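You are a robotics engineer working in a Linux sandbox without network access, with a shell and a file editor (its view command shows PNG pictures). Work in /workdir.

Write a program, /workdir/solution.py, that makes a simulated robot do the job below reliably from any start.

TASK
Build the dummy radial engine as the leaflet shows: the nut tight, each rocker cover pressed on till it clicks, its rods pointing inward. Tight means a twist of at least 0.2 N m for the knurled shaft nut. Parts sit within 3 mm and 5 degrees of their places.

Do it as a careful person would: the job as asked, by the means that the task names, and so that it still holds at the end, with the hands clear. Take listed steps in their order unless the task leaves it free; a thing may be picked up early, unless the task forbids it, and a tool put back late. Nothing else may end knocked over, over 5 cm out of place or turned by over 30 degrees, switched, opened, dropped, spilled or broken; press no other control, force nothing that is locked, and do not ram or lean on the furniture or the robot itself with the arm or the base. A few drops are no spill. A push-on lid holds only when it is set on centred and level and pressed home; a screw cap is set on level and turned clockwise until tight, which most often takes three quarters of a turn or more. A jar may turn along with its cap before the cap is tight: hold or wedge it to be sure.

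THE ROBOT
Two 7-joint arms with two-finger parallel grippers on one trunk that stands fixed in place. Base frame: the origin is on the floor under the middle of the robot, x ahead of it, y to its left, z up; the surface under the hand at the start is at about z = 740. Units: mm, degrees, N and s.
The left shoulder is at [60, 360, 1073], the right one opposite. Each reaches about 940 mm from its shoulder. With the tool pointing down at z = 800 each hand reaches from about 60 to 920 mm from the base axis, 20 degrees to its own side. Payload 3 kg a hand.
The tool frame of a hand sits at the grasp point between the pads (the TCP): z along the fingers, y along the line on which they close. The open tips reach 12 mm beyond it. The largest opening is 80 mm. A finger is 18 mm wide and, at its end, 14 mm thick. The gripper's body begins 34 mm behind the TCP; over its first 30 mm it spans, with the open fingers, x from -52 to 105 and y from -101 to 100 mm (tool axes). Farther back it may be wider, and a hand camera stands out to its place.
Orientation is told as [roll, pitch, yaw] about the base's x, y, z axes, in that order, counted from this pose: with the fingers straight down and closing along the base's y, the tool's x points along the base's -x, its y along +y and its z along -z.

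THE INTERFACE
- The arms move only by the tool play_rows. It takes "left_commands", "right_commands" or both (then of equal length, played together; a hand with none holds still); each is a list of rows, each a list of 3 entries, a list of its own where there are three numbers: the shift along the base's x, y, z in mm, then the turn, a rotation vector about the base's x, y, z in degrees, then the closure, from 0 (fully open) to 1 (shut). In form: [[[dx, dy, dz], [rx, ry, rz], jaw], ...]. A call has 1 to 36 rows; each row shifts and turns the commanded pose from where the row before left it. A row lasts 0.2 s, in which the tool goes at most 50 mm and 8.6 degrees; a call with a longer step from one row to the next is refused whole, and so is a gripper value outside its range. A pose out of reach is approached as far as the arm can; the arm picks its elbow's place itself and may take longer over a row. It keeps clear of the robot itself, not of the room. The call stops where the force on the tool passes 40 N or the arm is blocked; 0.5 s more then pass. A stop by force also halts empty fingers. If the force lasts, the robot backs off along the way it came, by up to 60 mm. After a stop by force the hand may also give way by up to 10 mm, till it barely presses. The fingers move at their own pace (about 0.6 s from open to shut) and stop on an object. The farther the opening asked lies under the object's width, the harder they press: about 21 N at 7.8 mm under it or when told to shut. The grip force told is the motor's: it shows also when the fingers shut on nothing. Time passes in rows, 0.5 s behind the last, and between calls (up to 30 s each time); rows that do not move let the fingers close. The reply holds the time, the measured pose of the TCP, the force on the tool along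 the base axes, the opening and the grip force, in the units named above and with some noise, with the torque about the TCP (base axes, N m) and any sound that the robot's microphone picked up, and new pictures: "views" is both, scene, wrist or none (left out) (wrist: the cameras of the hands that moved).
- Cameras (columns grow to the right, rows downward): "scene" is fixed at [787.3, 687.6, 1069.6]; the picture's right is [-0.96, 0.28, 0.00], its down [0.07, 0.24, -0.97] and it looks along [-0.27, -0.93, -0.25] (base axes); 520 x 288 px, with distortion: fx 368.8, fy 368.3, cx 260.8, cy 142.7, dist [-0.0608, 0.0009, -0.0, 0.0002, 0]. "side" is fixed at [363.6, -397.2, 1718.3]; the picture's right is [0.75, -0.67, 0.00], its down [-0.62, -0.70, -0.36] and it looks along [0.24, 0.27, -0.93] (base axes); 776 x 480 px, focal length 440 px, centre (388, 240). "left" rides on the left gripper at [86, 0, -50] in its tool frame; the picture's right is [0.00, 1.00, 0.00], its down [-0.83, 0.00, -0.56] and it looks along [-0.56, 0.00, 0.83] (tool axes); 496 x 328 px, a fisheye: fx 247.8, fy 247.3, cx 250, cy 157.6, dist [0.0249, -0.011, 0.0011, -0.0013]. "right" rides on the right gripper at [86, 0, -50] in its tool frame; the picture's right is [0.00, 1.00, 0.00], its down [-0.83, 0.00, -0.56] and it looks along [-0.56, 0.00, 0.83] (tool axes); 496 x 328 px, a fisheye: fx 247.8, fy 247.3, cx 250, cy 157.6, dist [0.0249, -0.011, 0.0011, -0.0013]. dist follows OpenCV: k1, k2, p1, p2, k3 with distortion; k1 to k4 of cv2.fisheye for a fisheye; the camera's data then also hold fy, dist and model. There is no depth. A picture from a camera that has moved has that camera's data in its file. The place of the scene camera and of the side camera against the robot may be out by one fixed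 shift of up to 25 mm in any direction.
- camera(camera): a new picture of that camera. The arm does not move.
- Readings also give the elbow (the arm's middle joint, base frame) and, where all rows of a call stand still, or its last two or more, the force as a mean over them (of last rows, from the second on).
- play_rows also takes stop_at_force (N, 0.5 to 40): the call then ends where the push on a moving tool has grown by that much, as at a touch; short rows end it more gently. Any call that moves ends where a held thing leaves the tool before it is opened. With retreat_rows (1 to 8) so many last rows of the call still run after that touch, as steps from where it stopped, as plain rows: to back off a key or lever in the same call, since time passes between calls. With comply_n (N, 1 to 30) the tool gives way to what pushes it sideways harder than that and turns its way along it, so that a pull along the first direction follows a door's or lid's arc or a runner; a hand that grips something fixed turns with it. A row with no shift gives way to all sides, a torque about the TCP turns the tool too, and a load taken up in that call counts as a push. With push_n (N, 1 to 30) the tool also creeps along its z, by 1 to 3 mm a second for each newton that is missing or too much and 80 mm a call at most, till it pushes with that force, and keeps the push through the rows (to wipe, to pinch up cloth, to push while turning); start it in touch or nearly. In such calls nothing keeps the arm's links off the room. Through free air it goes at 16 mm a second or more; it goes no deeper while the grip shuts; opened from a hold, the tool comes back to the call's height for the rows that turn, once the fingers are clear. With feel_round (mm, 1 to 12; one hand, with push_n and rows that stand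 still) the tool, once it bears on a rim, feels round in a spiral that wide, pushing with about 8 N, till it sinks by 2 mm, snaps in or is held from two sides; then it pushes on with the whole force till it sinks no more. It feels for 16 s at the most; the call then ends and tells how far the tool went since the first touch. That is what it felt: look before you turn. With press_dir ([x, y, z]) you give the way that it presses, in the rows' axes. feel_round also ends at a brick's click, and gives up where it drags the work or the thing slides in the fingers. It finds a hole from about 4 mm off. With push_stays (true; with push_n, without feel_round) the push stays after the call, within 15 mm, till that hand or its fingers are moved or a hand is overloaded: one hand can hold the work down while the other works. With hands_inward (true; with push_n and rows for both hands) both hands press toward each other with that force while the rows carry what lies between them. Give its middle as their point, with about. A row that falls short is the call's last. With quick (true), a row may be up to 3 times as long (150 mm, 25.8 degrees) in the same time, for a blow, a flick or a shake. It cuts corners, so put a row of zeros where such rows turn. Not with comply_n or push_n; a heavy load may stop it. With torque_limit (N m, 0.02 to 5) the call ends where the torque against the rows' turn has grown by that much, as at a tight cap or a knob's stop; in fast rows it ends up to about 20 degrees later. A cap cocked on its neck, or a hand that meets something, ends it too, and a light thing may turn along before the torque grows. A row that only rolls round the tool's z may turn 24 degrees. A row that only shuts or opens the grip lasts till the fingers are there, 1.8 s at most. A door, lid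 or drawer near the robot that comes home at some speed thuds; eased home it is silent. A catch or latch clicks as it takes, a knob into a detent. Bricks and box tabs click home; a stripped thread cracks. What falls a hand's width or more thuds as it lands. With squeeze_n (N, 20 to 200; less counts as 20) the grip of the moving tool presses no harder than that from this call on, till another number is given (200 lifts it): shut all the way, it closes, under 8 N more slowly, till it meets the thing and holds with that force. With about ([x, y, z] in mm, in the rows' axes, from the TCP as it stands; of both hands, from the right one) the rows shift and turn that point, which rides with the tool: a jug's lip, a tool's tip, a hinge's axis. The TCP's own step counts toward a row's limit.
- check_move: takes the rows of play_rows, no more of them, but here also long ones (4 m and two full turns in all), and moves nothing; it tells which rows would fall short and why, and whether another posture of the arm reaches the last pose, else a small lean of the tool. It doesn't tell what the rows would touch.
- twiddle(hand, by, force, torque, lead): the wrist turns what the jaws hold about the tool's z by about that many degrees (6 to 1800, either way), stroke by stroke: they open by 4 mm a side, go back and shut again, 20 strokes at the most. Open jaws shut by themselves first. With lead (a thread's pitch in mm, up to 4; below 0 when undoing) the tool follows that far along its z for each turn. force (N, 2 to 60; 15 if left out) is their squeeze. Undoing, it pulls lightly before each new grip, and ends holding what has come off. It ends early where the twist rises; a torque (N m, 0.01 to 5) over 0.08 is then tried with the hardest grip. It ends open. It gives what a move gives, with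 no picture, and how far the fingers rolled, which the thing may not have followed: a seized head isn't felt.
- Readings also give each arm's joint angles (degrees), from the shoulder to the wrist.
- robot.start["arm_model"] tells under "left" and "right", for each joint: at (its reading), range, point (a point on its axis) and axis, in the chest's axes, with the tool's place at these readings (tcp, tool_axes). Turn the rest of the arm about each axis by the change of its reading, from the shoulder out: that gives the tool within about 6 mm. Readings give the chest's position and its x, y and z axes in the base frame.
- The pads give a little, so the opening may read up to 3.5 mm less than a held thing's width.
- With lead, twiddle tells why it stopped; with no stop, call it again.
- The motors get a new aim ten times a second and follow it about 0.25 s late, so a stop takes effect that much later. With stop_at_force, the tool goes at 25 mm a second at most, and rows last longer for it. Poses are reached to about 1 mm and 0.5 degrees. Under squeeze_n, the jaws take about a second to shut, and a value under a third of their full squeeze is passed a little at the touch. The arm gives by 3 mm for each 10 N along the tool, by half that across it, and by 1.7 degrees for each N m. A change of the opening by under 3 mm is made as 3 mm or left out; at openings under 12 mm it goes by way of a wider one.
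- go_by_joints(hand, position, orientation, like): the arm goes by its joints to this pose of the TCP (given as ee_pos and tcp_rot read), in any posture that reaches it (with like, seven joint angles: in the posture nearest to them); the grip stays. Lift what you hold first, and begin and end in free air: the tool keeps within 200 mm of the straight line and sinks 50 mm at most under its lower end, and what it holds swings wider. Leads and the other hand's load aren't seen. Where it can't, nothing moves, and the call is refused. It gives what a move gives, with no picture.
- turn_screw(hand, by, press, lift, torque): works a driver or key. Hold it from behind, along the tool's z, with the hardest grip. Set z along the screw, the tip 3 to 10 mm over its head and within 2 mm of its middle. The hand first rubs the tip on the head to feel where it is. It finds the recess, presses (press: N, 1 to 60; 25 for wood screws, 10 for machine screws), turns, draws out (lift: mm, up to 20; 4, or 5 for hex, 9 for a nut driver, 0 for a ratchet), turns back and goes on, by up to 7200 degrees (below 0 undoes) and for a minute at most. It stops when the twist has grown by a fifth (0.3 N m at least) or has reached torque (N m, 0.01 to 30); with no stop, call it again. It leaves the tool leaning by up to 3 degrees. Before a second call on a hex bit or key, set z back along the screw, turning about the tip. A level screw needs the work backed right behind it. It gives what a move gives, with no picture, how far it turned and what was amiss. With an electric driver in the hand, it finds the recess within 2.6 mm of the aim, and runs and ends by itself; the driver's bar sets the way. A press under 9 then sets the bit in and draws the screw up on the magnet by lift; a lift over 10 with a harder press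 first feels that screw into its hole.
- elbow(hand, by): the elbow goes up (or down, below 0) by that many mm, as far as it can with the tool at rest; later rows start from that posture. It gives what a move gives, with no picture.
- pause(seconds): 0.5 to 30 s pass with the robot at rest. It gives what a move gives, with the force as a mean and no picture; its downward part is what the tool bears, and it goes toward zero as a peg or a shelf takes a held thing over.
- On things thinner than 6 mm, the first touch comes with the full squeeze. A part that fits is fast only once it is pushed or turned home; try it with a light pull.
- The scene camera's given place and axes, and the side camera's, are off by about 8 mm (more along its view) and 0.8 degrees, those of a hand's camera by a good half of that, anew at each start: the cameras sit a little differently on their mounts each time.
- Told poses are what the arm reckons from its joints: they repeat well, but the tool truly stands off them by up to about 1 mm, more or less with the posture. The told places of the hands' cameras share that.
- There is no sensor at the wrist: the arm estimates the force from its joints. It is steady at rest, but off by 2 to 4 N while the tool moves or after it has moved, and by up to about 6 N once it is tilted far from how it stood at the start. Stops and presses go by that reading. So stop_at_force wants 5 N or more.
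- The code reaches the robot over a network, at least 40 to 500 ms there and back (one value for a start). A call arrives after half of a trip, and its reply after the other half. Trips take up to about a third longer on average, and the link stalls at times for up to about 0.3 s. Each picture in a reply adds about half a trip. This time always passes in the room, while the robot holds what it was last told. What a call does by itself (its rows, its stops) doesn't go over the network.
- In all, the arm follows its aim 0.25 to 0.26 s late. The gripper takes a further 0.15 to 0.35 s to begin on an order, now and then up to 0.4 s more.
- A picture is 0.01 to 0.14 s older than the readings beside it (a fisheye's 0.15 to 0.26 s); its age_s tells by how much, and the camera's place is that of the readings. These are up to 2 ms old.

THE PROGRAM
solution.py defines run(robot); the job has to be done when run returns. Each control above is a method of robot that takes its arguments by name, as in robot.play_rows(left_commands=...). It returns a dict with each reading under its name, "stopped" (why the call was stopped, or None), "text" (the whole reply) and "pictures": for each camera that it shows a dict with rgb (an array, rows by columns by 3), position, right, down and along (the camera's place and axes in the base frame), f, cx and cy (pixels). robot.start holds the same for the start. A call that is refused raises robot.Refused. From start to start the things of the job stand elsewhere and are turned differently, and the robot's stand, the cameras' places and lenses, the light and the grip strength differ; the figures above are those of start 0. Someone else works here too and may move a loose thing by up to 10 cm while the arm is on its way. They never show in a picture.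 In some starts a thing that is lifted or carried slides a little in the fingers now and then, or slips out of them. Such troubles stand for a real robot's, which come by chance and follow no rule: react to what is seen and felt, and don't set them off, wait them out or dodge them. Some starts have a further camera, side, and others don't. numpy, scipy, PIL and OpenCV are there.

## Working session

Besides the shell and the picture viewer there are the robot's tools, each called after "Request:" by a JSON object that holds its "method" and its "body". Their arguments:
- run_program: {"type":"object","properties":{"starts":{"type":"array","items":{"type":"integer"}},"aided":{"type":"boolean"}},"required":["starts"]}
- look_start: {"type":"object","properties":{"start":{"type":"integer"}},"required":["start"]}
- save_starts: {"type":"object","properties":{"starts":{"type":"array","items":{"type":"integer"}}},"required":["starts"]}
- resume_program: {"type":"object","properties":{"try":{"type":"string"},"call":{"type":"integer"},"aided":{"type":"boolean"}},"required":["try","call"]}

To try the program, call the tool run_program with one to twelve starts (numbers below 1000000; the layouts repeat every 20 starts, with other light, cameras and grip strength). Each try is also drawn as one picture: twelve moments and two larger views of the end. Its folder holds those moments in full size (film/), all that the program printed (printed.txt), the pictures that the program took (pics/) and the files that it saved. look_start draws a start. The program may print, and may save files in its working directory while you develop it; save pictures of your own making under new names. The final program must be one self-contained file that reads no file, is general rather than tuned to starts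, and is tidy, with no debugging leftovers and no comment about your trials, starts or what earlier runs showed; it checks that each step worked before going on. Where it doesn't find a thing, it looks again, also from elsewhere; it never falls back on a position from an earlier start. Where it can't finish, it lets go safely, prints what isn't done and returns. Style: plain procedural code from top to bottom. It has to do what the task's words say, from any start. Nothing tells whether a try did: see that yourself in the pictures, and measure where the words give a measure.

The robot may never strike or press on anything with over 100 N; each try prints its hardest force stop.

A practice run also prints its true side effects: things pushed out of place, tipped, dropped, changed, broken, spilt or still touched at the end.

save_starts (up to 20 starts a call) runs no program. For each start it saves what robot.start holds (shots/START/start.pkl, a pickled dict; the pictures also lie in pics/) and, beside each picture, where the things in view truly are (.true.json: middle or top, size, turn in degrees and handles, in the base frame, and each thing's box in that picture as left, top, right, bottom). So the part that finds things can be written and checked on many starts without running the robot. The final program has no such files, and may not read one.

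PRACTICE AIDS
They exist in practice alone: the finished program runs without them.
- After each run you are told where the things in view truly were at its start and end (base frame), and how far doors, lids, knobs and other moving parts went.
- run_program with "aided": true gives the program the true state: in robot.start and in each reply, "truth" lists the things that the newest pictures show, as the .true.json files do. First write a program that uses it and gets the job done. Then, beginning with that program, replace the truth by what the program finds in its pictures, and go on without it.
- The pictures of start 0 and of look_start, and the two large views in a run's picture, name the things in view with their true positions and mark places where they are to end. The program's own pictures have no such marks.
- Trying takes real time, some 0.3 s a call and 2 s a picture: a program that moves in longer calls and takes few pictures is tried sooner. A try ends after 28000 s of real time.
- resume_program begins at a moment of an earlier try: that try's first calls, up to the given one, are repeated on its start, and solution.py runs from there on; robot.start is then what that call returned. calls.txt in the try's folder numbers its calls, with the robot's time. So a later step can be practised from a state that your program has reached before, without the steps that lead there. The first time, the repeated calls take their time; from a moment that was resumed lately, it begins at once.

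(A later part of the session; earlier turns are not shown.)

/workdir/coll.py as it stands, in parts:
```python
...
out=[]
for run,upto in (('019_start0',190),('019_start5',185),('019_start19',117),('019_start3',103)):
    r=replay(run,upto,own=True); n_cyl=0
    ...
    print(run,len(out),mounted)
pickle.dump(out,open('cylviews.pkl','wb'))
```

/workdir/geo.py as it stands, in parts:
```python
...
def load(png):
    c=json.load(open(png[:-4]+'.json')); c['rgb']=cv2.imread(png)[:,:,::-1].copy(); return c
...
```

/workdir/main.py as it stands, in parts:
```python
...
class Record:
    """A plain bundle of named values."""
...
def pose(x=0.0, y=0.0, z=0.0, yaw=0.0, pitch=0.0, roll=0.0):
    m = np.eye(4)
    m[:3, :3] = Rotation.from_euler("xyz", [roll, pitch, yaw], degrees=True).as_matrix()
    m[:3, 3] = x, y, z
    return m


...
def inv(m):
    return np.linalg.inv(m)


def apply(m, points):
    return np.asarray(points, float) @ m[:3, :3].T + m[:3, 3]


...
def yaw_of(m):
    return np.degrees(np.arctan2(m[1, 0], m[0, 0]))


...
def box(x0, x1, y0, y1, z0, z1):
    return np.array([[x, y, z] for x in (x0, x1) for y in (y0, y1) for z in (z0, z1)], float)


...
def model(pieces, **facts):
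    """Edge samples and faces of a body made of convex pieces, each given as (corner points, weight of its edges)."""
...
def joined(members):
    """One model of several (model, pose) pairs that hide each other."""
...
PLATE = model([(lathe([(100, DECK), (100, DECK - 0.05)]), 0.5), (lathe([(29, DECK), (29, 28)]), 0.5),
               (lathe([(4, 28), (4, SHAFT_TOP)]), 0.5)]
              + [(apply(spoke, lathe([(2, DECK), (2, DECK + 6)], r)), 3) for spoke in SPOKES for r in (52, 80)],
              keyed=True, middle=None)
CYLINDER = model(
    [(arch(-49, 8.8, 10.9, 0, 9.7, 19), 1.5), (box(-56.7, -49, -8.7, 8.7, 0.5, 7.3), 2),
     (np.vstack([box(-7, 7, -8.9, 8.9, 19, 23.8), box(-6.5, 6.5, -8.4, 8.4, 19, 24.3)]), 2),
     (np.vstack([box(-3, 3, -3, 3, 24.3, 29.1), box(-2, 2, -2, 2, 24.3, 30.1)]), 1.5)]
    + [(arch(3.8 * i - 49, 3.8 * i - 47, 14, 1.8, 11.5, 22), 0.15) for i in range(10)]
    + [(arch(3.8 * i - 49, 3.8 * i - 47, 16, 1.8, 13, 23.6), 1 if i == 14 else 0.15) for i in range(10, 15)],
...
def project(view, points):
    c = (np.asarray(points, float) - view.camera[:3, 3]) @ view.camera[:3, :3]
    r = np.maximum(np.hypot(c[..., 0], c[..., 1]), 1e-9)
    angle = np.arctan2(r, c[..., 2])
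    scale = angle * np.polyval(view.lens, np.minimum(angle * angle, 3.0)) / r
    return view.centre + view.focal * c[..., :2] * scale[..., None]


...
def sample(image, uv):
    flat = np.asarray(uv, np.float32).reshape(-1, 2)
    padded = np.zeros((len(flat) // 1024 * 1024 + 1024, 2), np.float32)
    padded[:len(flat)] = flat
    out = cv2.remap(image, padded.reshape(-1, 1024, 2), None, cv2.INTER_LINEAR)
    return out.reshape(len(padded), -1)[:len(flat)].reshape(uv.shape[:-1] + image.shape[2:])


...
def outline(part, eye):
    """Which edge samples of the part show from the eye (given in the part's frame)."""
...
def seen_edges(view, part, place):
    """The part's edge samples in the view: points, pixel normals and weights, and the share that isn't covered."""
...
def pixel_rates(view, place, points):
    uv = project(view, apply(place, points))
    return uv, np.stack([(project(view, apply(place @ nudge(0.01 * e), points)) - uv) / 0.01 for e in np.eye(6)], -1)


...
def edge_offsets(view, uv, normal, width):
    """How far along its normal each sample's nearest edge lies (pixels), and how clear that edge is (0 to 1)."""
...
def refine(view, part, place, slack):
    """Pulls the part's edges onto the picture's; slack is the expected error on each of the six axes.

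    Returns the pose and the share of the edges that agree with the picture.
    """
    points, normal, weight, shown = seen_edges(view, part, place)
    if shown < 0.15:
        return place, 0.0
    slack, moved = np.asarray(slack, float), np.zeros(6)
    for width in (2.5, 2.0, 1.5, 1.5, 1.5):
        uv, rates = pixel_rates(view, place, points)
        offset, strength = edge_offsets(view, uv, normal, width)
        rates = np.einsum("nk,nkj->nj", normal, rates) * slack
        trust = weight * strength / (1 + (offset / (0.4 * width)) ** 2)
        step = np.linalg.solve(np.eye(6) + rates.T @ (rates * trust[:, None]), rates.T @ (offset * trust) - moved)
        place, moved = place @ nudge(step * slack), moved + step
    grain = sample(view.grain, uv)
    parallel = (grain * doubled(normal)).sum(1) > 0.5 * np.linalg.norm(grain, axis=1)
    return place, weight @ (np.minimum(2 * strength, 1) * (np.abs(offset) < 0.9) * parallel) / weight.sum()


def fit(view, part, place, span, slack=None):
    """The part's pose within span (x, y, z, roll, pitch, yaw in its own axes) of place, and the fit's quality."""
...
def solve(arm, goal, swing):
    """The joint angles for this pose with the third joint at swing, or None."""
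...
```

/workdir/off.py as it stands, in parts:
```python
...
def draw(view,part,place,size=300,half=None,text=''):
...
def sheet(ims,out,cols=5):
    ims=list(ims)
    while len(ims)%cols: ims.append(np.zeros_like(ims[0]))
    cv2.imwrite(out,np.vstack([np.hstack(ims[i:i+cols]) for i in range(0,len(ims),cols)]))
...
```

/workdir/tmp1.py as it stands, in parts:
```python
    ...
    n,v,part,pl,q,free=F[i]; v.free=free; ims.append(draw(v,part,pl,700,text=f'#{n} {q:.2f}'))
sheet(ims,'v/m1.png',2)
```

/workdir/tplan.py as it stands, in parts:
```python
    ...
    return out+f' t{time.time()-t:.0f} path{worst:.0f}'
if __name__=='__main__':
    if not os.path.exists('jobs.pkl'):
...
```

```bash
cd /workdir && cat > shape.py <<'E'
from off import *
D=[d for d in pickle.load(open('cylviews.pkl','rb')) if not (d[1]=='019_start0' and d[2]>166)]
P0=dict(cx1=7.5,ch=10.9,cz1=10.5,cz2=21.,tx0=-56.7,th=8.7,tz0=0.5,tz1=7.3,hx0=-7.,hx1=7.6,hh=8.9,hz0=19.,hz1=24.3,s=3.,sz=30.1,sx=0.,
  f0=-49.5,fp=3.83,ft=2.,fh=14.,fz0=2.,fz1=11.5,fz2=22.,g0=-11.,gp=3.8,gh=16.,gz0=2.,gz1=13.,gz2=23.6,fb=14.,gb=16.,cb=10.9)
def arch2(x0,x1,half,z0,z1,z2,base):
    a=np.radians([0,30,60,90]); side=[(base,z0)]+list(zip(half*np.cos(a),z1+(z2-z1)*np.sin(a)))
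    return np.array([[x,s*y,z] for x in (x0,x1) for s in (-1,1) for y,z in side])
def pieces(p):
    p=Record(**p)
    return [(arch2(p.f0,p.cx1,p.ch,0,p.cz1,p.cz2,p.ch),1.5),(box(p.tx0,p.f0,-p.th,p.th,p.tz0,p.tz1),2),
     (np.vstack([box(p.hx0,p.hx1,-p.hh,p.hh,p.hz0,p.hz1-.5),box(p.hx0+.5,p.hx1-.5,.5-p.hh,p.hh-.5,p.hz0,p.hz1)]),2),
     (np.vstack([box(-p.s,p.s,-p.s,p.s,p.hz1,p.sz-1),box(1-p.s,p.s-1,1-p.s,p.s-1,p.hz1,p.sz)])+(p.sx,0,0),1.5)]\
     +[(arch2(p.f0+p.fp*i,p.f0+p.fp*i+p.ft,p.fh,p.fz0,p.fz1,p.fz2,p.fh),1 if i==0 else .3) for i in range(10)]\
     +[(arch2(p.g0+p.gp*i,p.g0+p.gp*i+p.ft,p.gh,p.gz0,p.gz1,p.gz2,p.gh),1 if i==4 else .3) for i in range(5)]
def verts(p): return np.vstack([v for v,_ in pieces(p)])
def bind(M,p):
    PC=pieces(p); first=np.cumsum([0]+[len(v) for v,_ in PC]); B=[]
    for pt,t,o in zip(M.point,M.tangent,M.owner):
        V=PC[o][0]-pt; al=V@t; on=np.flatnonzero(np.linalg.norm(V-al[:,None]*t,axis=1)<1e-3)
        a=on[al[on].argmin()]; b=on[al[on].argmax()]; B.append((first[o]+a,first[o]+b,-al[a]/(al[b]-al[a])))
    B=np.array(B); return B[:,0].astype(int),B[:,1].astype(int),B[:,2:]
def solve_shape(P,free,rounds=5,fixed_pose=False):
    views=[Record(**d[3]) for d in D]; poses=[d[4].copy() for d in D]
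    for i,d in enumerate(D):
        if d[0]=='hand': poses[i]=pose(*d[4][:3,3],yaw_of(d[4]))
    for it in range(rounds):
        M=model(pieces(P),keyed=True,middle=(-21,0,17)); a,b,s=bind(M,P); V=verts(P)
        dV=np.stack([(verts({**P,k:P[k]+.01})-V)/.01 for k in free],-1); dP=dV[a]*(1-s[...,None])+dV[b]*s[...,None]
        H=np.eye(len(free))/1.5**2; g=np.array([P0[k]-P[k] for k in free])/1.5**2; Q={}
        for i,(d,v) in enumerate(zip(D,views)):
            if d[0]=='engine':
                if it==0: poses[i]=fit(v,joined([(PLATE,np.eye(4))]+[(Record(**{**M.__dict__,'weight':M.weight*.1}),CYLINDER.seats[k]) for k in d[5]]),poses[i],(2,2,1,0,0,1),(1,1,.7,.15,.15,1))[0]
                pls=[poses[i]@CYLINDER.seats[k] for k in d[5]]; sl=np.array([.25,.25,.15,.1,.1,.3])
            else:
                poses[i],q=refine(v,M,poses[i],(1,1,0,0,0,1) if d[0]=='table' else (1,1,.7,.5,.3,1)); pls=[poses[i]]; sl=np.array([2,2,.15,.1,.1,2] if d[0]=='table' else [2,2,1,.5,.3,2])
            for pl in pls:
                keep=outline(M,apply(inv(pl),v.camera[:3,3])); pts=M.point[keep]; uv=project(v,apply(pl,pts))
                al=(project(v,apply(pl,pts+.05*M.tangent[keep]))-uv)/.05; size=np.maximum(np.linalg.norm(al,axis=1),1e-6); n=al[:,::-1]*[-1,1]/size[:,None]
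                ok=sample(v.free,uv)>.9
                if ok.mean()<.7: continue
                off,st=edge_offsets(v,uv,n,2.0 if it<2 else 1.5); w=M.weight[keep]*size*ok
                Q.setdefault(d[0],[]).append(w@(np.minimum(2*st,1)*(np.abs(off)<.6))/w.sum())
                w=w*st/(1+(off/.6)**2); R=np.einsum('nk,nkj->nj',n,pixel_rates(v,pl,pts)[1])
                J=np.einsum('nk,nkj->nj',R[:,:3],dP[keep]); A=R*sl; S=np.linalg.inv(np.eye(6)*8+A.T@(A*w[:,None])); C=J.T@(A*w[:,None])
                H+=J.T@(J*w[:,None])-C@S@C.T; g+=J.T@(w*off)-C@S@(A.T@(w*off))
        P={**P,**{k:P[k]+x for k,x in zip(free,np.linalg.solve(H,g)*1.3)}}
        print({k:round(float(np.mean(q)),3) for k,q in Q.items()},flush=True)
    print({k:round(float(P[k]),2) for k in free}); return P,poses
if __name__=='__main__':
    P,poses=solve_shape(P0,[k for k in P0 if k not in('fb','gb','cb')],9); pickle.dump((P,poses),open('cylP.pkl','wb'))
    M=model(pieces(P),keyed=True,middle=(-21,0,17)); ims=[]
    for i in ([i for i,d in enumerate(D) if d[0]=='hand'][::12]): ims.append(draw(Record(**D[i][3]),M,poses[i],520))
    c=[]
    for i,d in enumerate(D):
        if d[0]=='engine':
            v=Record(**d[3])
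            for k in d[5]:
                pl=poses[i]@CYLINDER.seats[k]; e=apply(inv(pl),v.camera[:3,3])-(-21,0,15)
                if seen_edges(v,M,pl)[3]>.97: c.append((np.linalg.norm(e),np.degrees(np.arctan2(abs(e[1]),e[0])),v,pl))
    for lo,hi in ((0,20),(40,80),(80,120),(120,180)):
        _,_,v,pl=min((x for x in c if lo<=x[1]<hi),key=lambda x:x[0]); ims.append(draw(v,M,pl,520))
    sheet(ims,'v/m1.png',3)
E
export OMP_NUM_THREADS=1 OPENBLAS_NUM_THREADS=1; time python3 shape.py
```

```text
{'table': 0.665, 'hand': 0.532, 'engine': 0.547}
{'table': 0.681, 'hand': 0.555, 'engine': 0.589}
{'table': 0.68, 'hand': 0.575, 'engine': 0.617}
{'table': 0.704, 'hand': 0.587, 'engine': 0.633}
{'table': 0.71, 'hand': 0.634, 'engine': 0.64}
{'table': 0.716, 'hand': 0.656, 'engine': 0.641}
{'table': 0.714, 'hand': 0.663, 'engine': 0.644}
{'table': 0.711, 'hand': 0.675, 'engine': 0.647}
{'table': 0.681, 'hand': 0.667, 'engine': 0.634}
{'cx1': 8.66, 'ch': 10.95, 'cz1': 8.77, 'cz2': 22.45, 'tx0': -56.96, 'th': 8.7, 'tz0': 0.5, 'tz1': 7.68, 'hx0': -7.21, 'hx1': 6.74, 'hh': 8.94, 'hz0': 18.67, 'hz1': 24.09, 's': 2.97, 'sz': 30.08, 'sx': -0.17, 'f0': -49.25, 'fp': 3.81, 'ft': 1.89, 'fh': 13.98, 'fz0': 0.61, 'fz1': 11.34, 'fz2': 22.19, 'g0': -11.25, 'gp': 3.79, 'gh': 15.87, 'gz0': 0.59, 'gz1': 12.85, 'gz2': 23.68}Traceback (most recent call last):
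  File "/workdir/shape.py", line 61, in <module>
    _,_,v,pl=min((x for x in c if lo<=x[1]<hi),key=lambda x:x[0]); ims.append(draw(v,M,pl,520))
             ~~~^^^^^^^^^^^^^^^^^^^^^^^^^^^^^^^^^^^^^^^^^^^^^^^^^
ValueError: min() iterable argument is empty

real	0m24.919s
user	0m23.415s
sys	0m0.706s
```

```bash
cd /workdir && ls && wc -l src/*.py && cat src/a.py
```

```text
__pycache__
ba.py
cal19.pkl
cal4.pkl
cal6.pkl
coll.py
cylP.pkl
cylviews.pkl
dev.py
geo.py
jobs.pkl
lib.py
main.py
meas.py
mk.py
mont.py
nut.pkl
off.py
ph.py
pics
rp.py
runs
shape.py
shots
shp.py
solution.py
src
start0
summ.py
t.py
t2.py
tmp1.py
tplan.py
v
vis.py
wrap.txt
  517 src/a.py
  169 src/b.py
  103 src/c.py
  300 src/d.py
   40 src/e.py
 1129 total
"""Builds the dummy radial engine with the two hand cameras.

Poses are 4x4 matrices in the base frame (mm, degrees). A hand's pose is the identity where its fingers point
straight down and close along y; its camera then lies toward -x. A part's origin is on its underside.
"""
import cv2
import numpy as np
from scipy.optimize import least_squares
from scipy.spatial import ConvexHull
from scipy.spatial.transform import Rotation

HANDS = ("left", "right")
TABLE = 740.0
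CRUISE = TABLE + 175
DECK = 20.0
SHAFT_TOP = 94.0
PALM = 34.0
SLOT = 360 / 7
SPARE_OPENING = 14.0
STIFFNESS = 2.1


class Record:
    """A plain bundle of named values."""

    def __init__(self, **values):
        self.__dict__.update(values)


class Mishap(Exception):
    """A step did not go as planned; the bench has to be looked over again."""


# Geometry

def pose(x=0.0, y=0.0, z=0.0, yaw=0.0, pitch=0.0, roll=0.0):
    m = np.eye(4)
    m[:3, :3] = Rotation.from_euler("xyz", [roll, pitch, yaw], degrees=True).as_matrix()
    m[:3, 3] = x, y, z
    return m


def nudge(step):
    """The pose made of a shift and a rotation vector."""
    m = np.eye(4)
    m[:3, :3] = cv2.Rodrigues(np.radians(np.asarray(step[3:], float)))[0]
    m[:3, 3] = step[:3]
    return m


def inv(m):
    return np.linalg.inv(m)


def apply(m, points):
    return np.asarray(points, float) @ m[:3, :3].T + m[:3, 3]


def between(a, b):
    """The shift and the rotation vector, in base axes, that lead from pose a to pose b."""
    return np.r_[b[:3, 3] - a[:3, 3], Rotation.from_matrix(b[:3, :3] @ a[:3, :3].T).as_rotvec(degrees=True)]


def apart(a, b):
    return np.linalg.norm(a[:3, 3] - b[:3, 3])


def yaw_of(m):
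    return np.degrees(np.arctan2(m[1, 0], m[0, 0]))


def tilt_of(m):
    return np.degrees(np.arccos(np.clip(m[2, 2], -1, 1)))


def raised(m, height):
    return pose(z=height) @ m


def at_height(m, z):
    return raised(m, z - m[2, 3])


def box(x0, x1, y0, y1, z0, z1):
    return np.array([[x, y, z] for x in (x0, x1) for y in (y0, y1) for z in (z0, z1)], float)


def lathe(profile, x=0.0, y=0.0):
    n = int(np.clip(2 * max(r for r, _ in profile), 12, 64))
    a = np.arange(n) * 2 * np.pi / n
    grow = 2 / (1 + np.cos(np.pi / n))
    return np.vstack([np.c_[x + grow * r * np.cos(a), y + grow * r * np.sin(a), np.full(n, z)] for r, z in profile])


def arch(x0, x1, half, z0, z1, z2):
    a = np.radians([0, 30, 60, 90])
    side = [(half, z0)] + list(zip(half * np.cos(a), z1 + (z2 - z1) * np.sin(a)))
    return np.array([[x, s * y, z] for x in (x0, x1) for s in (-1, 1) for y, z in side])


def rounded(points, radius):
    ball = [pose(yaw=a, pitch=b)[:3, 0] for a in range(0, 360, 30) for b in range(-90, 91, 30)]
    return (np.asarray(points, float)[:, None] + radius * np.array(ball)).reshape(-1, 3)


def model(pieces, **facts):
    """Edge samples and faces of a body made of convex pieces, each given as (corner points, weight of its edges)."""
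    rows, solids = [], []
    for index, (points, weight) in enumerate(pieces):
        points = np.unique(np.round(points, 6), axis=0)
        hull = ConvexHull(points)
        faces = hull.equations
        solids.append(np.unique(np.round(faces, 4), axis=0))
        for i, (corners, neighbours) in enumerate(zip(hull.simplices, hull.neighbors)):
            for k, j in enumerate(neighbours):
                if j > i and faces[i, :3] @ faces[j, :3] < 0.9999:
                    a, b = points[np.delete(corners, k)]
                    length = np.linalg.norm(b - a)
                    count = int(length / 2.5) + 1
                    for s in (np.arange(count) + 0.5) / count:
                        rows.append([*(a + s * (b - a)), *(b - a) / length, *faces[i, :3], *faces[j, :3],
                                     weight * length / count, index])
    rows = np.array(rows)
    hull_points = rows[np.unique(np.round(rows[:, :3] / 3), axis=0, return_index=True)[1], :3]
    return Record(point=rows[:, :3], tangent=rows[:, 3:6], left=rows[:, 6:9], right=rows[:, 9:12],
                           weight=rows[:, 12], owner=rows[:, 13].astype(int), solids=solids, cloud=hull_points, **facts)


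def joined(members):
    """One model of several (model, pose) pairs that hide each other."""
    first = np.cumsum([0] + [len(part.solids) for part, _ in members])
    whole = {name: np.vstack([getattr(part, name) @ at[:3, :3].T for part, at in members])
             for name in ("tangent", "left", "right")}
    whole.update({name: np.vstack([apply(at, getattr(part, name)) for part, at in members]) for name in ("point", "cloud")})
    return Record(weight=np.concatenate([part.weight for part, _ in members]),
                           owner=np.concatenate([part.owner + k for (part, _), k in zip(members, first)]),
                           solids=[faces @ inv(at) for part, at in members for faces in part.solids], keyed=True, middle=None, **whole)


def bore(z, radius=4.15):
    return lathe([(radius, z), (radius, z + 0.05)])


def hold(x, low, width, yaw=0.0, pitch=0.0, back=0.0, cost=0.0):
    """A way to take a part: the pads over its point x, the fingertips at the height low, width between them."""
    lean = np.radians(abs(pitch))
    grasp = pose(x, 0, low + 6 * np.cos(lean) + 9 * np.sin(lean), yaw) @ pose(-back, pitch=pitch) @ pose(z=6)
    return Record(grasp=grasp, width=width, opening=min(width + SPARE_OPENING, 80), cost=cost + abs(pitch) / 5 + back)


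def keyed_holds(x, low, width):
    return [hold(x, low + rise, width, yaw, pitch, cost=rise + (yaw == 0))
            for yaw, pitch, rise in ((180, 0, 0), (180, 0, 3), (180, 12, 0), (0, 15, 0), (0, 15, 3), (0, 32, -2))]


def leaning_holds(x, low, width, yaws):
    return [hold(x, low, width, yaw, pitch, back, cost=abs((yaw + 45) % 90 - 45) / 2)
            for yaw in yaws for pitch, back in ((0, 0), (-10, 0), (-20, 0), (-20, 3), (-20, 6))]


def round_holds(low, width):
    return dict(keyed=False, holds=[hold(0, low, width)], other_holds=leaning_holds(0, low, width, [0]))


# The kit. seats: a part's places on the plate; entry: how far above its seat it meets its pegs, stud, boss or shaft;
# holds: the ways to carry it to its seat; other_holds: further ways to fetch it out of a tight place;
# sure: the least quality of a fit that counts as seeing it.

SPOKES = [pose(yaw=k * SLOT) for k in range(7)]
RIM = model([(lathe([(100, DECK), (100, DECK - 0.05)]), 0.5)], keyed=False, middle=None)
PLATE = model([(lathe([(100, DECK), (100, DECK - 0.05)]), 0.5), (lathe([(29, DECK), (29, 28)]), 0.5),
               (lathe([(4, 28), (4, SHAFT_TOP)]), 0.5)]
              + [(apply(spoke, lathe([(2, DECK), (2, DECK + 6)], r)), 3) for spoke in SPOKES for r in (52, 80)],
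              keyed=True, middle=None)
CYLINDER = model(
    [(arch(-49, 8.8, 10.9, 0, 9.7, 19), 1.5), (box(-56.7, -49, -8.7, 8.7, 0.5, 7.3), 2),
     (np.vstack([box(-7, 7, -8.9, 8.9, 19, 23.8), box(-6.5, 6.5, -8.4, 8.4, 19, 24.3)]), 2),
     (np.vstack([box(-3, 3, -3, 3, 24.3, 29.1), box(-2, 2, -2, 2, 24.3, 30.1)]), 1.5)]
    + [(arch(3.8 * i - 49, 3.8 * i - 47, 14, 1.8, 11.5, 22), 0.15) for i in range(10)]
    + [(arch(3.8 * i - 49, 3.8 * i - 47, 16, 1.8, 13, 23.6), 1 if i == 14 else 0.15) for i in range(10, 15)],
    name="cylinder", middle=(-21, 0, 17), entry=6, sure=0.45, seats=[spoke @ pose(87, 0, DECK) for spoke in SPOKES],
    keyed=True, holds=keyed_holds(-21, 4, 28),
    other_holds=leaning_holds(-21, 4, 28, (0, 180)) + leaning_holds(-20, 9, 58, (90, 270)))
CRANKCASE = model(
    [(lathe([(37, 0), (37, 9), (33, 14)]), 1), (lathe([(20, 14), (20, 27), (19, 28)]), 1), (bore(28), 6)],
    name="crankcase front", middle=(0, 0, 28), entry=66, sure=0.55, seats=[pose(z=28)], **round_holds(21, 40))
RING = model(
    [(lathe([(29.5, 0), (29.5, 8), (28.6, 9)]), 1), (bore(9, 20.45), 2)],
    name="ignition ring", middle=(0, 0, 6), entry=14, sure=0.55, seats=[pose(z=42)], **round_holds(3, 59))
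HOUSING = model(
    [(lathe([(22, 0), (22, 4), (21, 10), (18.5, 16.5), (15.8, 21), (13.1, 24)]), 1), (bore(24), 4)],
    name="gear housing", middle=(0, 0, 12), entry=38, sure=0.6, seats=[pose(z=56)], **round_holds(2, 44))
NUT = model(
    [(lathe([(13.3, 0), (13.3, 13.1), (12.5, 14)]), 1), (bore(14), 3)],
    name="shaft nut", middle=(0, 0, 14), entry=7, sure=0.65, seats=[pose(z=87)], **round_holds(2.5, 26.5))
COVER = model(
    [(rounded(box(-6, 6, -13, 13, 2, 10), 2), 1)] + [(lathe([(1.55, 12), (1.55, 12.7)], 0, y), 3) for y in (-8, 8)]
    + [(rounded([[-8, 9.3 * side, 2.5], [-43.5, 5.2 * side, 2.5]], 1.35), 0.4) for side in (-1, 1)],
    name="rocker cover", middle=(0, 0, 8), entry=4, sure=0.6, seats=[spoke @ pose(87, 0, DECK + 24.3) for spoke in SPOKES],
    keyed=True, holds=keyed_holds(0, 2, 30) + [hold(0, 5.5, 16, yaw, cost=6) for yaw in (90, 270)],
    other_holds=leaning_holds(0, 2, 30, (0, 180)) + leaning_holds(0, 5.5, 34, range(0, 360, 15)))
KIT = (CYLINDER, CRANKCASE, RING, HOUSING, NUT, COVER)


def hand_boxes(opening):
    """The gripper as boxes (x0, x1, y0, y1, z0, z1) in the hand's frame."""
    half = opening / 2
    return np.array([(-9, 9, half, half + 14, -12, 10), (-9, 9, -half - 14, -half, -12, 10),
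                     (-10, 10, half, half + 30, 10, PALM), (-10, 10, -half - 30, -half, 10, PALM),
                     (-32, 32, -104, 104, PALM, 100), (25, 52, -20, 20, PALM, 100), (-105, -32, -15, 15, PALM, 70),
                     (-50, 50, -50, 50, 100, 260)])


# Pictures and model fitting

def project(view, points):
    c = (np.asarray(points, float) - view.camera[:3, 3]) @ view.camera[:3, :3]
    r = np.maximum(np.hypot(c[..., 0], c[..., 1]), 1e-9)
    angle = np.arctan2(r, c[..., 2])
    scale = angle * np.polyval(view.lens, np.minimum(angle * angle, 3.0)) / r
    return view.centre + view.focal * c[..., :2] * scale[..., None]


def on_level(view, uv, z):
    """Where the rays of these pixels meet the height z."""
    xy = (np.asarray(uv, float) - view.centre) / view.focal
    angle = bent = np.maximum(np.linalg.norm(xy, axis=-1, keepdims=True), 1e-9)
    for _ in range(5):
        angle = bent / np.polyval(view.lens, angle * angle)
    ray = np.concatenate([xy * np.sin(angle) / bent, np.cos(angle)], -1) @ view.camera[:3, :3].T
    return view.camera[:3, 3] + ray * (z - view.camera[2, 3]) / np.minimum(ray[..., 2:], -1e-3)


def sample(image, uv):
    flat = np.asarray(uv, np.float32).reshape(-1, 2)
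    padded = np.zeros((len(flat) // 1024 * 1024 + 1024, 2), np.float32)
    padded[:len(flat)] = flat
    out = cv2.remap(image, padded.reshape(-1, 1024, 2), None, cv2.INTER_LINEAR)
    return out.reshape(len(padded), -1)[:len(flat)].reshape(uv.shape[:-1] + image.shape[2:])


def vivid(colours):
    return 2 * colours - colours.mean(-1, keepdims=True)


def disc(size):
    return cv2.getStructuringElement(cv2.MORPH_ELLIPSE, (size, size))


def blank_out(view, points):
    """Leaves what lies behind the hull of these points out of all later fits in the view."""
    hull = cv2.convexHull(np.round(project(view, points)).astype(np.int32))
    cv2.fillConvexPoly(view.free, hull, 0)
    cv2.polylines(view.free, [hull], True, 0, 3)


def make_view(picture, hand, tool, opening, mount):
    told = np.eye(4)
    told[:3] = np.array([picture["right"], picture["down"], picture["along"], picture["position"]]).T
    soft = cv2.GaussianBlur(picture["rgb"].astype(np.float32), (0, 0), 0.7) + 25
    tone = vivid(np.log(soft))
    gx, gy = cv2.Sobel(tone, cv2.CV_32F, 1, 0, scale=1 / 8), cv2.Sobel(tone, cv2.CV_32F, 0, 1, scale=1 / 8)
    xx, xy, yy = (gx * gx).sum(2), (gx * gy).sum(2), (gy * gy).sum(2)
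    view = Record(
        hand=hand, tool=tool, told=told, camera=told @ mount, lens=[*picture["dist"][::-1], 1.0],
        centre=np.array([picture["cx"], picture["cy"]]), focal=np.array([picture["f"], picture["fy"]]), soft=soft,
        grain=np.dstack([xx - yy, 2 * xy]) / (xx + yy + 0.08 ** 2)[..., None], free=np.zeros(xx.shape, np.float32))
    cv2.circle(view.free, np.round(view.centre).astype(int), int(1.1 * picture["f"]), 1, -1)
    cv2.rectangle(view.free, (0, 0), (xx.shape[1] - 1, xx.shape[0] - 1), 0, 5)
    half = opening / 2
    for side in (-1, 1):
        tip = box(-9, 9, half + 1, half + 14, -12, 6)
        link = np.vstack([box(-9, 9, half + 4, half + 16, 4, 6), box(-9, 9, half + 10, half + 32, 28, PALM)])
        for piece in (tip, link, box(-26, 0, 0, 50, PALM, 60), box(-26, 0, 50, 104, PALM, 60)):
            blank_out(view, apply(tool, piece * [1, side, 1]))
    return view


def outline(part, eye):
    """Which edge samples of the part show from the eye (given in the part's frame)."""
    ray = eye - part.point
    ray /= np.linalg.norm(ray, axis=1, keepdims=True)
    left, right = (part.left * ray).sum(1) > 0, (part.right * ray).sum(1) > 0
    sharp = (part.left * part.right).sum(1) < 0.8
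    keep = np.flatnonzero((left != right) | (left & right & sharp))
    for index, faces in enumerate(part.solids):
        gap = (part.point[keep] + 0.3 * ray[keep]) @ faces[:, :3].T + faces[:, 3]
        rate = ray[keep] @ faces[:, :3].T
        reach = -gap / np.where(np.abs(rate) < 1e-9, 1e-9, rate)
        enter = np.where(rate <= -1e-9, reach, 0).max(1, initial=0)
        leave = np.where(rate > -1e-9, reach, np.inf).min(1, initial=np.inf)
        keep = keep[(enter >= leave) | (part.owner[keep] == index)]
    return keep


def seen_edges(view, part, place):
    """The part's edge samples in the view: points, pixel normals and weights, and the share that isn't covered."""
    keep = outline(part, apply(inv(place), view.camera[:3, 3]))
    points = part.point[keep]
    uv = project(view, apply(place, points))
    along = (project(view, apply(place, points + 0.05 * part.tangent[keep])) - uv) / 0.05
    size = np.maximum(np.linalg.norm(along, axis=1), 1e-6)
    weight, free = part.weight[keep] * size, sample(view.free, uv) > 0.9
    normal = along[:, ::-1] * [-1, 1] / size[:, None]
    return points[free], normal[free], weight[free], weight[free].sum() / max(weight.sum(), 1e-9)


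def pixel_rates(view, place, points):
    uv = project(view, apply(place, points))
    return uv, np.stack([(project(view, apply(place @ nudge(0.01 * e), points)) - uv) / 0.01 for e in np.eye(6)], -1)


def doubled(normal):
    """Directions with their angle doubled, so that opposite ones are alike."""
    return np.c_[normal[:, 0] ** 2 - normal[:, 1] ** 2, 2 * normal[:, 0] * normal[:, 1]]


def search(view, part, place, span, pixels):
    """Tries a grid of poses, span (mm, degrees) to either side, for the best agreement of edge directions."""
    points, normal, weight, shown = seen_edges(view, part, place)
    if shown < 0.15:
        return place, 0.0
    chosen = np.searchsorted(np.cumsum(weight), (np.arange(240) + 0.5) / 240 * weight.sum())
    uv, rates = (a.astype(np.float32) for a in pixel_rates(view, place, points[chosen]))
    paces = pixels / np.maximum(np.sqrt((rates ** 2).sum(1).mean(0)), 0.05)
    axes = [np.linspace(-s, s, 2 * int(np.ceil(s / pace)) + 1) for s, pace in zip(span, paces)]
    grid = np.stack(np.meshgrid(*axes, indexing="ij"), -1).reshape(-1, 6).astype(np.float32)
    expected = doubled(normal[chosen]).ravel().astype(np.float32)
    score = np.concatenate([
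        sample(view.grain, uv + (chunk @ rates.reshape(-1, 6).T).reshape(len(chunk), -1, 2)).reshape(len(chunk), -1)
        @ expected for chunk in np.array_split(grid, len(grid) // 2000 + 1)])
    return place @ nudge(grid[score.argmax()]), score.max() / len(chosen)


def edge_offsets(view, uv, normal, width):
    """How far along its normal each sample's nearest edge lies (pixels), and how clear that edge is (0 to 1)."""
    s = np.arange(-width - 0.75, width + 0.8, 0.25)
    profile = sample(view.soft, uv[:, None] + s[:, None] * normal[:, None])
    profile = vivid(profile / np.maximum(profile.mean(1, keepdims=True), 1))
    slope = np.linalg.norm(profile[:, 4:] - profile[:, :-4], axis=-1)
    before, here, after, s = slope[:, :-2], slope[:, 1:-1], slope[:, 2:], s[3:-3]
    merit = np.where((here >= before) & (here > after) & (here > 0.035), np.sqrt(here) / (1 + (s / width) ** 2), 0)
    peak = np.arange(len(uv)), merit.argmax(1)
    shift = (before - after)[peak] / np.minimum(2 * (before - 2 * here + after)[peak], -1e-9)
    return s[peak[1]] + 0.25 * np.clip(shift, -1, 1), np.where(merit[peak] > 0, here[peak] / (here[peak] + 0.1), 0)


def refine(view, part, place, slack):
    """Pulls the part's edges onto the picture's; slack is the expected error on each of the six axes.

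    Returns the pose and the share of the edges that agree with the picture.
    """
    points, normal, weight, shown = seen_edges(view, part, place)
    if shown < 0.15:
        return place, 0.0
    slack, moved = np.asarray(slack, float), np.zeros(6)
    for width in (2.5, 2.0, 1.5, 1.5, 1.5):
        uv, rates = pixel_rates(view, place, points)
        offset, strength = edge_offsets(view, uv, normal, width)
        rates = np.einsum("nk,nkj->nj", normal, rates) * slack
        trust = weight * strength / (1 + (offset / (0.4 * width)) ** 2)
        step = np.linalg.solve(np.eye(6) + rates.T @ (rates * trust[:, None]), rates.T @ (offset * trust) - moved)
        place, moved = place @ nudge(step * slack), moved + step
    grain = sample(view.grain, uv)
    parallel = (grain * doubled(normal)).sum(1) > 0.5 * np.linalg.norm(grain, axis=1)
    return place, weight @ (np.minimum(2 * strength, 1) * (np.abs(offset) < 0.9) * parallel) / weight.sum()


def fit(view, part, place, span, slack=None):
    """The part's pose within span (x, y, z, roll, pitch, yaw in its own axes) of place, and the fit's quality."""
    span = np.multiply(span, [1, 1, 1, 1, 1, part.keyed])
    turns = np.linspace(-span[5], span[5], 2 * max(int(np.ceil(span[5] / 12)), 1) + 1)[1::2]
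    middle = np.eye(4) if part.middle is None else pose(*part.middle)
    starts = [place @ middle @ pose(yaw=turn) @ inv(middle) for turn in turns]
    place = max((search(view, part, start, np.minimum(span, [99] * 5 + [12]), 1.8) for start in starts), key=lambda t: t[1])[0]
    place = search(view, part, place, np.minimum(span, 2), 0.9)[0]
    return refine(view, part, place, np.multiply(np.minimum(span, 2) if slack is None else slack, [1, 1, 1, 1, 1, part.keyed]))


# Reading the bench

CELL = 2.0
GRID = np.stack(np.meshgrid(np.arange(150, 1000, CELL), np.arange(-750, 750, CELL), [TABLE], indexing="ij"), -1)[:, :, 0]
MAT_TINT = (-0.38, 0.2)


def tints(view):
    """Per pixel: log(red / green), log(green / blue) and log(green), with the colour cast taken out by the mat."""
    red, green, blue = cv2.split(np.log(cv2.GaussianBlur(view.soft, (0, 0), 0.7) - 20))
    tint = np.dstack([red - green, green - blue, green])
    mat = (tint[..., 0] < -0.2) & (tint[..., 1] > 0) & (view.free > 0)
    if mat.sum() > 2000:
        tint[..., :2] += np.float32(MAT_TINT - np.median(tint[mat][:, :2], axis=0))
    return tint


def overhead(views):
    """The tints of the table top on GRID, each cell from the nearest camera that sees it (NaN where none does)."""
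    top, nearest = np.full(GRID.shape, np.nan, np.float32), np.full(GRID.shape[:2], np.inf)
    for view in views:
        uv, distance = project(view, GRID), np.linalg.norm(GRID - view.camera[:3, 3], axis=-1)
        better = (sample(cv2.erode(view.free, disc(25), borderValue=1), uv) > 0.99) & (distance < nearest)
        top[better], nearest[better] = sample(tints(view), uv[better]), distance[better]
    return top


def patches(mask, close=1, clean=1):
    """The connected patches of a mask as arrays of (row, column), the largest first."""
    mask = cv2.morphologyEx(mask.astype(np.uint8), cv2.MORPH_CLOSE, disc(close))
    count, labels = cv2.connectedComponents(cv2.morphologyEx(mask, cv2.MORPH_OPEN, disc(clean)))
    cells = np.argwhere(labels)
    owner = labels[labels > 0]
    return sorted((cells[owner == i] for i in range(1, count)), key=len, reverse=True)


def is_green(top):
    return (top[..., 0] < -0.22) & (top[..., 1] > 0.05)


def find_mat(top):
    """The corners (x, y) of the cutting mat before the robot, front right and back left."""
    mats = [GRID[tuple(patch.T)][:, :2] for patch in patches(is_green(top), 3, 5) if len(patch) * CELL ** 2 > 4e4]
    if not mats:
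        raise RuntimeError("the cutting mat is not in sight")
    return np.percentile(min(mats, key=lambda mat: abs(mat[:, 1].mean())), [0.2, 99.8], axis=0)


def within(corners):
    return ((GRID[..., :2] > corners[0]) & (GRID[..., :2] < corners[1])).all(-1)


def find_wall(top, mat):
    """The y of the wall, from the dark seam at the table's right end."""
    strip = np.ma.masked_invalid(top[(GRID[:, 0, 0] > mat[0, 0]) & (GRID[:, 0, 0] < mat[1, 0]), :, 2])
    depth = np.ma.median(np.minimum(strip[:, :-16], strip[:, 16:]) - strip[:, 8:-8], axis=0).filled(0)
    y = GRID[0, 8:-8, 1]
    return y[np.argmax(depth * (y < mat[0, 1] - 25) * (y > mat[0, 1] - 250))] + 4


def find_leaflet(top, mat):
    """Points on the leaflet, which leans back behind the mat."""
    pale = (top[..., 0] + top[..., 1] < 0.42) & (top[..., 0] > -0.1) & within([mat[1] - (60, 800), mat[1] + (150, -60)])
    cells = np.vstack([np.zeros((0, 3))] + [GRID[tuple(patch.T)] for patch in patches(pale, 1, 5) if len(patch) > 300])
    if len(cells) < 1000:
        return cells[:0]
    y = np.unique(cells[:, 1])
    foot = np.array([cells[cells[:, 1] == column, 0].min() for column in y])
    lines = [(slope, offset) for slope in np.arange(-0.5, 0.5, 0.01) for offset in (foot - slope * y)[::10]]
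    slope, offset = max(lines, key=lambda line: (np.abs(foot - line[0] * y - line[1]) < 4).sum())
    along = y[np.abs(foot - slope * y - offset) < 8]
    along = max(np.split(along, np.flatnonzero(np.diff(along) > 90) + 1), key=len)
    across, up = np.meshgrid(np.arange(along[0] - 10, along[-1] + 15, 8), np.arange(0, 270, 8))
    back = up * np.tan(np.radians(30))
    return np.stack([offset + slope * across + back, across - slope * back, TABLE + up], -1).reshape(-1, 3)


def find_clutter(top, mat):
    """Points over whatever stands on the neighbour's mat."""
    beside = within([(mat[0, 0] + 15, mat[1, 1] + 45), mat[1] + (-15, 200)])
    things = patches(beside & ~is_green(top) & np.isfinite(top[..., 0]), 1, 21)
    return np.vstack([np.zeros((0, 3))] + [GRID[tuple(patch[(patch % 3 == 0).all(1)].T)] + (0, 0, 48) for patch in things])


def hints(view):
    """(part, point) pairs where a patch of the picture has that part's colour or bore and about its size."""
    warm, yellow, light = cv2.split(tints(view))
    hollow = cv2.erode(light, cv2.circle(np.zeros((13, 13), np.uint8), (6, 6), 6, 1)) - light > 0.2
    cues = ((COVER, (warm > 0.6) & (yellow < 0.6), 3, 3, 250, 1300),
            (RING, (yellow > 0.72) & (warm < 0.55), 3, 1, 500, 2800),
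            (HOUSING, yellow < -0.1, 3, 5, 600, 3000),
            (HOUSING, hollow & (cv2.erode(yellow, disc(13)) < 0), 1, 1, 3, 100),
            (CYLINDER, (warm > -0.2) & (warm + yellow < 0.33), 3, 9, 700, 4000),
            (CRANKCASE, hollow & (cv2.erode(yellow, disc(13)) < 0.12), 1, 1, 3, 100),
            (NUT, hollow, 1, 1, 3, 100))
    for part, mask, close, clean, least, most in cues:
        for patch in patches(mask & (view.free > 0), close, clean):
            uv = patch.mean(0)[::-1]
            spot, right, down = on_level(view, uv + [(0, 0), (1, 0), (0, 1)], TABLE + part.middle[2])
            if least < len(patch) * np.linalg.norm(np.cross(right - spot, down - spot)) < most:
                yield part, spot


def find_parts(views, wanted, engine):
    """Those of the wanted parts that these views show lying beside the engine."""
    leads = [(np.linalg.norm(spot - view.camera[:3, 3]), view, part, spot) for view in views for part, spot in hints(view)
             if part in wanted and np.hypot(*(spot - engine[:3, 3])[:2]) > 105]
    found, tried = [], []
    for distance, view, part, spot in sorted(leads, key=lambda lead: lead[0]):
        if distance > 430 or sum(other is part and np.linalg.norm(at - spot) < 15 for other, at in tried) >= 3:
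            continue
        tried.append((part, spot))
        place, quality = fit(view, part, pose(spot[0] - part.middle[0], spot[1], TABLE), (9, 9, 0, 0, 0, 180))
        if quality > part.sure and seen_edges(view, part, place)[3] > 0.7:
            found.append(Record(part=part, place=place, quality=quality, failures=0))
    kept = []
    for item in sorted(found, key=lambda item: (item.part is NUT, -item.quality)):
        if (all(np.hypot(*(centre_of(item) - centre_of(other))[:2]) > 24 for other in kept)
                and sum(other.part is item.part for other in kept) < wanted.count(item.part)):
            kept.append(item)
    return kept


def find_engine(views, mat, engine):
    """The pose of the engine, which is the widest thing on the mat, and the fit's quality."""
    top = overhead(views)
    covered = within(mat) & np.isfinite(top[..., 0]) & ~is_green(top)
    width = cv2.distanceTransform(covered.astype(np.uint8), cv2.DIST_L2, 5)
    seed = pose(*GRID[np.unravel_index(width.argmax(), width.shape)])
    views = sorted(views, key=lambda view: -seen_edges(view, RIM, seed)[3] / apart(view.camera, seed))[:2]
    rims = [fit(view, RIM, seed, (30, 30, 8, 0, 0, 0))[0] for view in views]
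    place, quality = max((fit(view, engine, rim, (3, 3, 0, 0, 0, 180), (2, 2, 2, 0, 0, 2)) for view, rim in zip(views, rims)),
                         key=lambda t: t[1])
    return at_height(place, TABLE), quality


def centre_of(item):
    return apply(item.place, item.part.middle)
```

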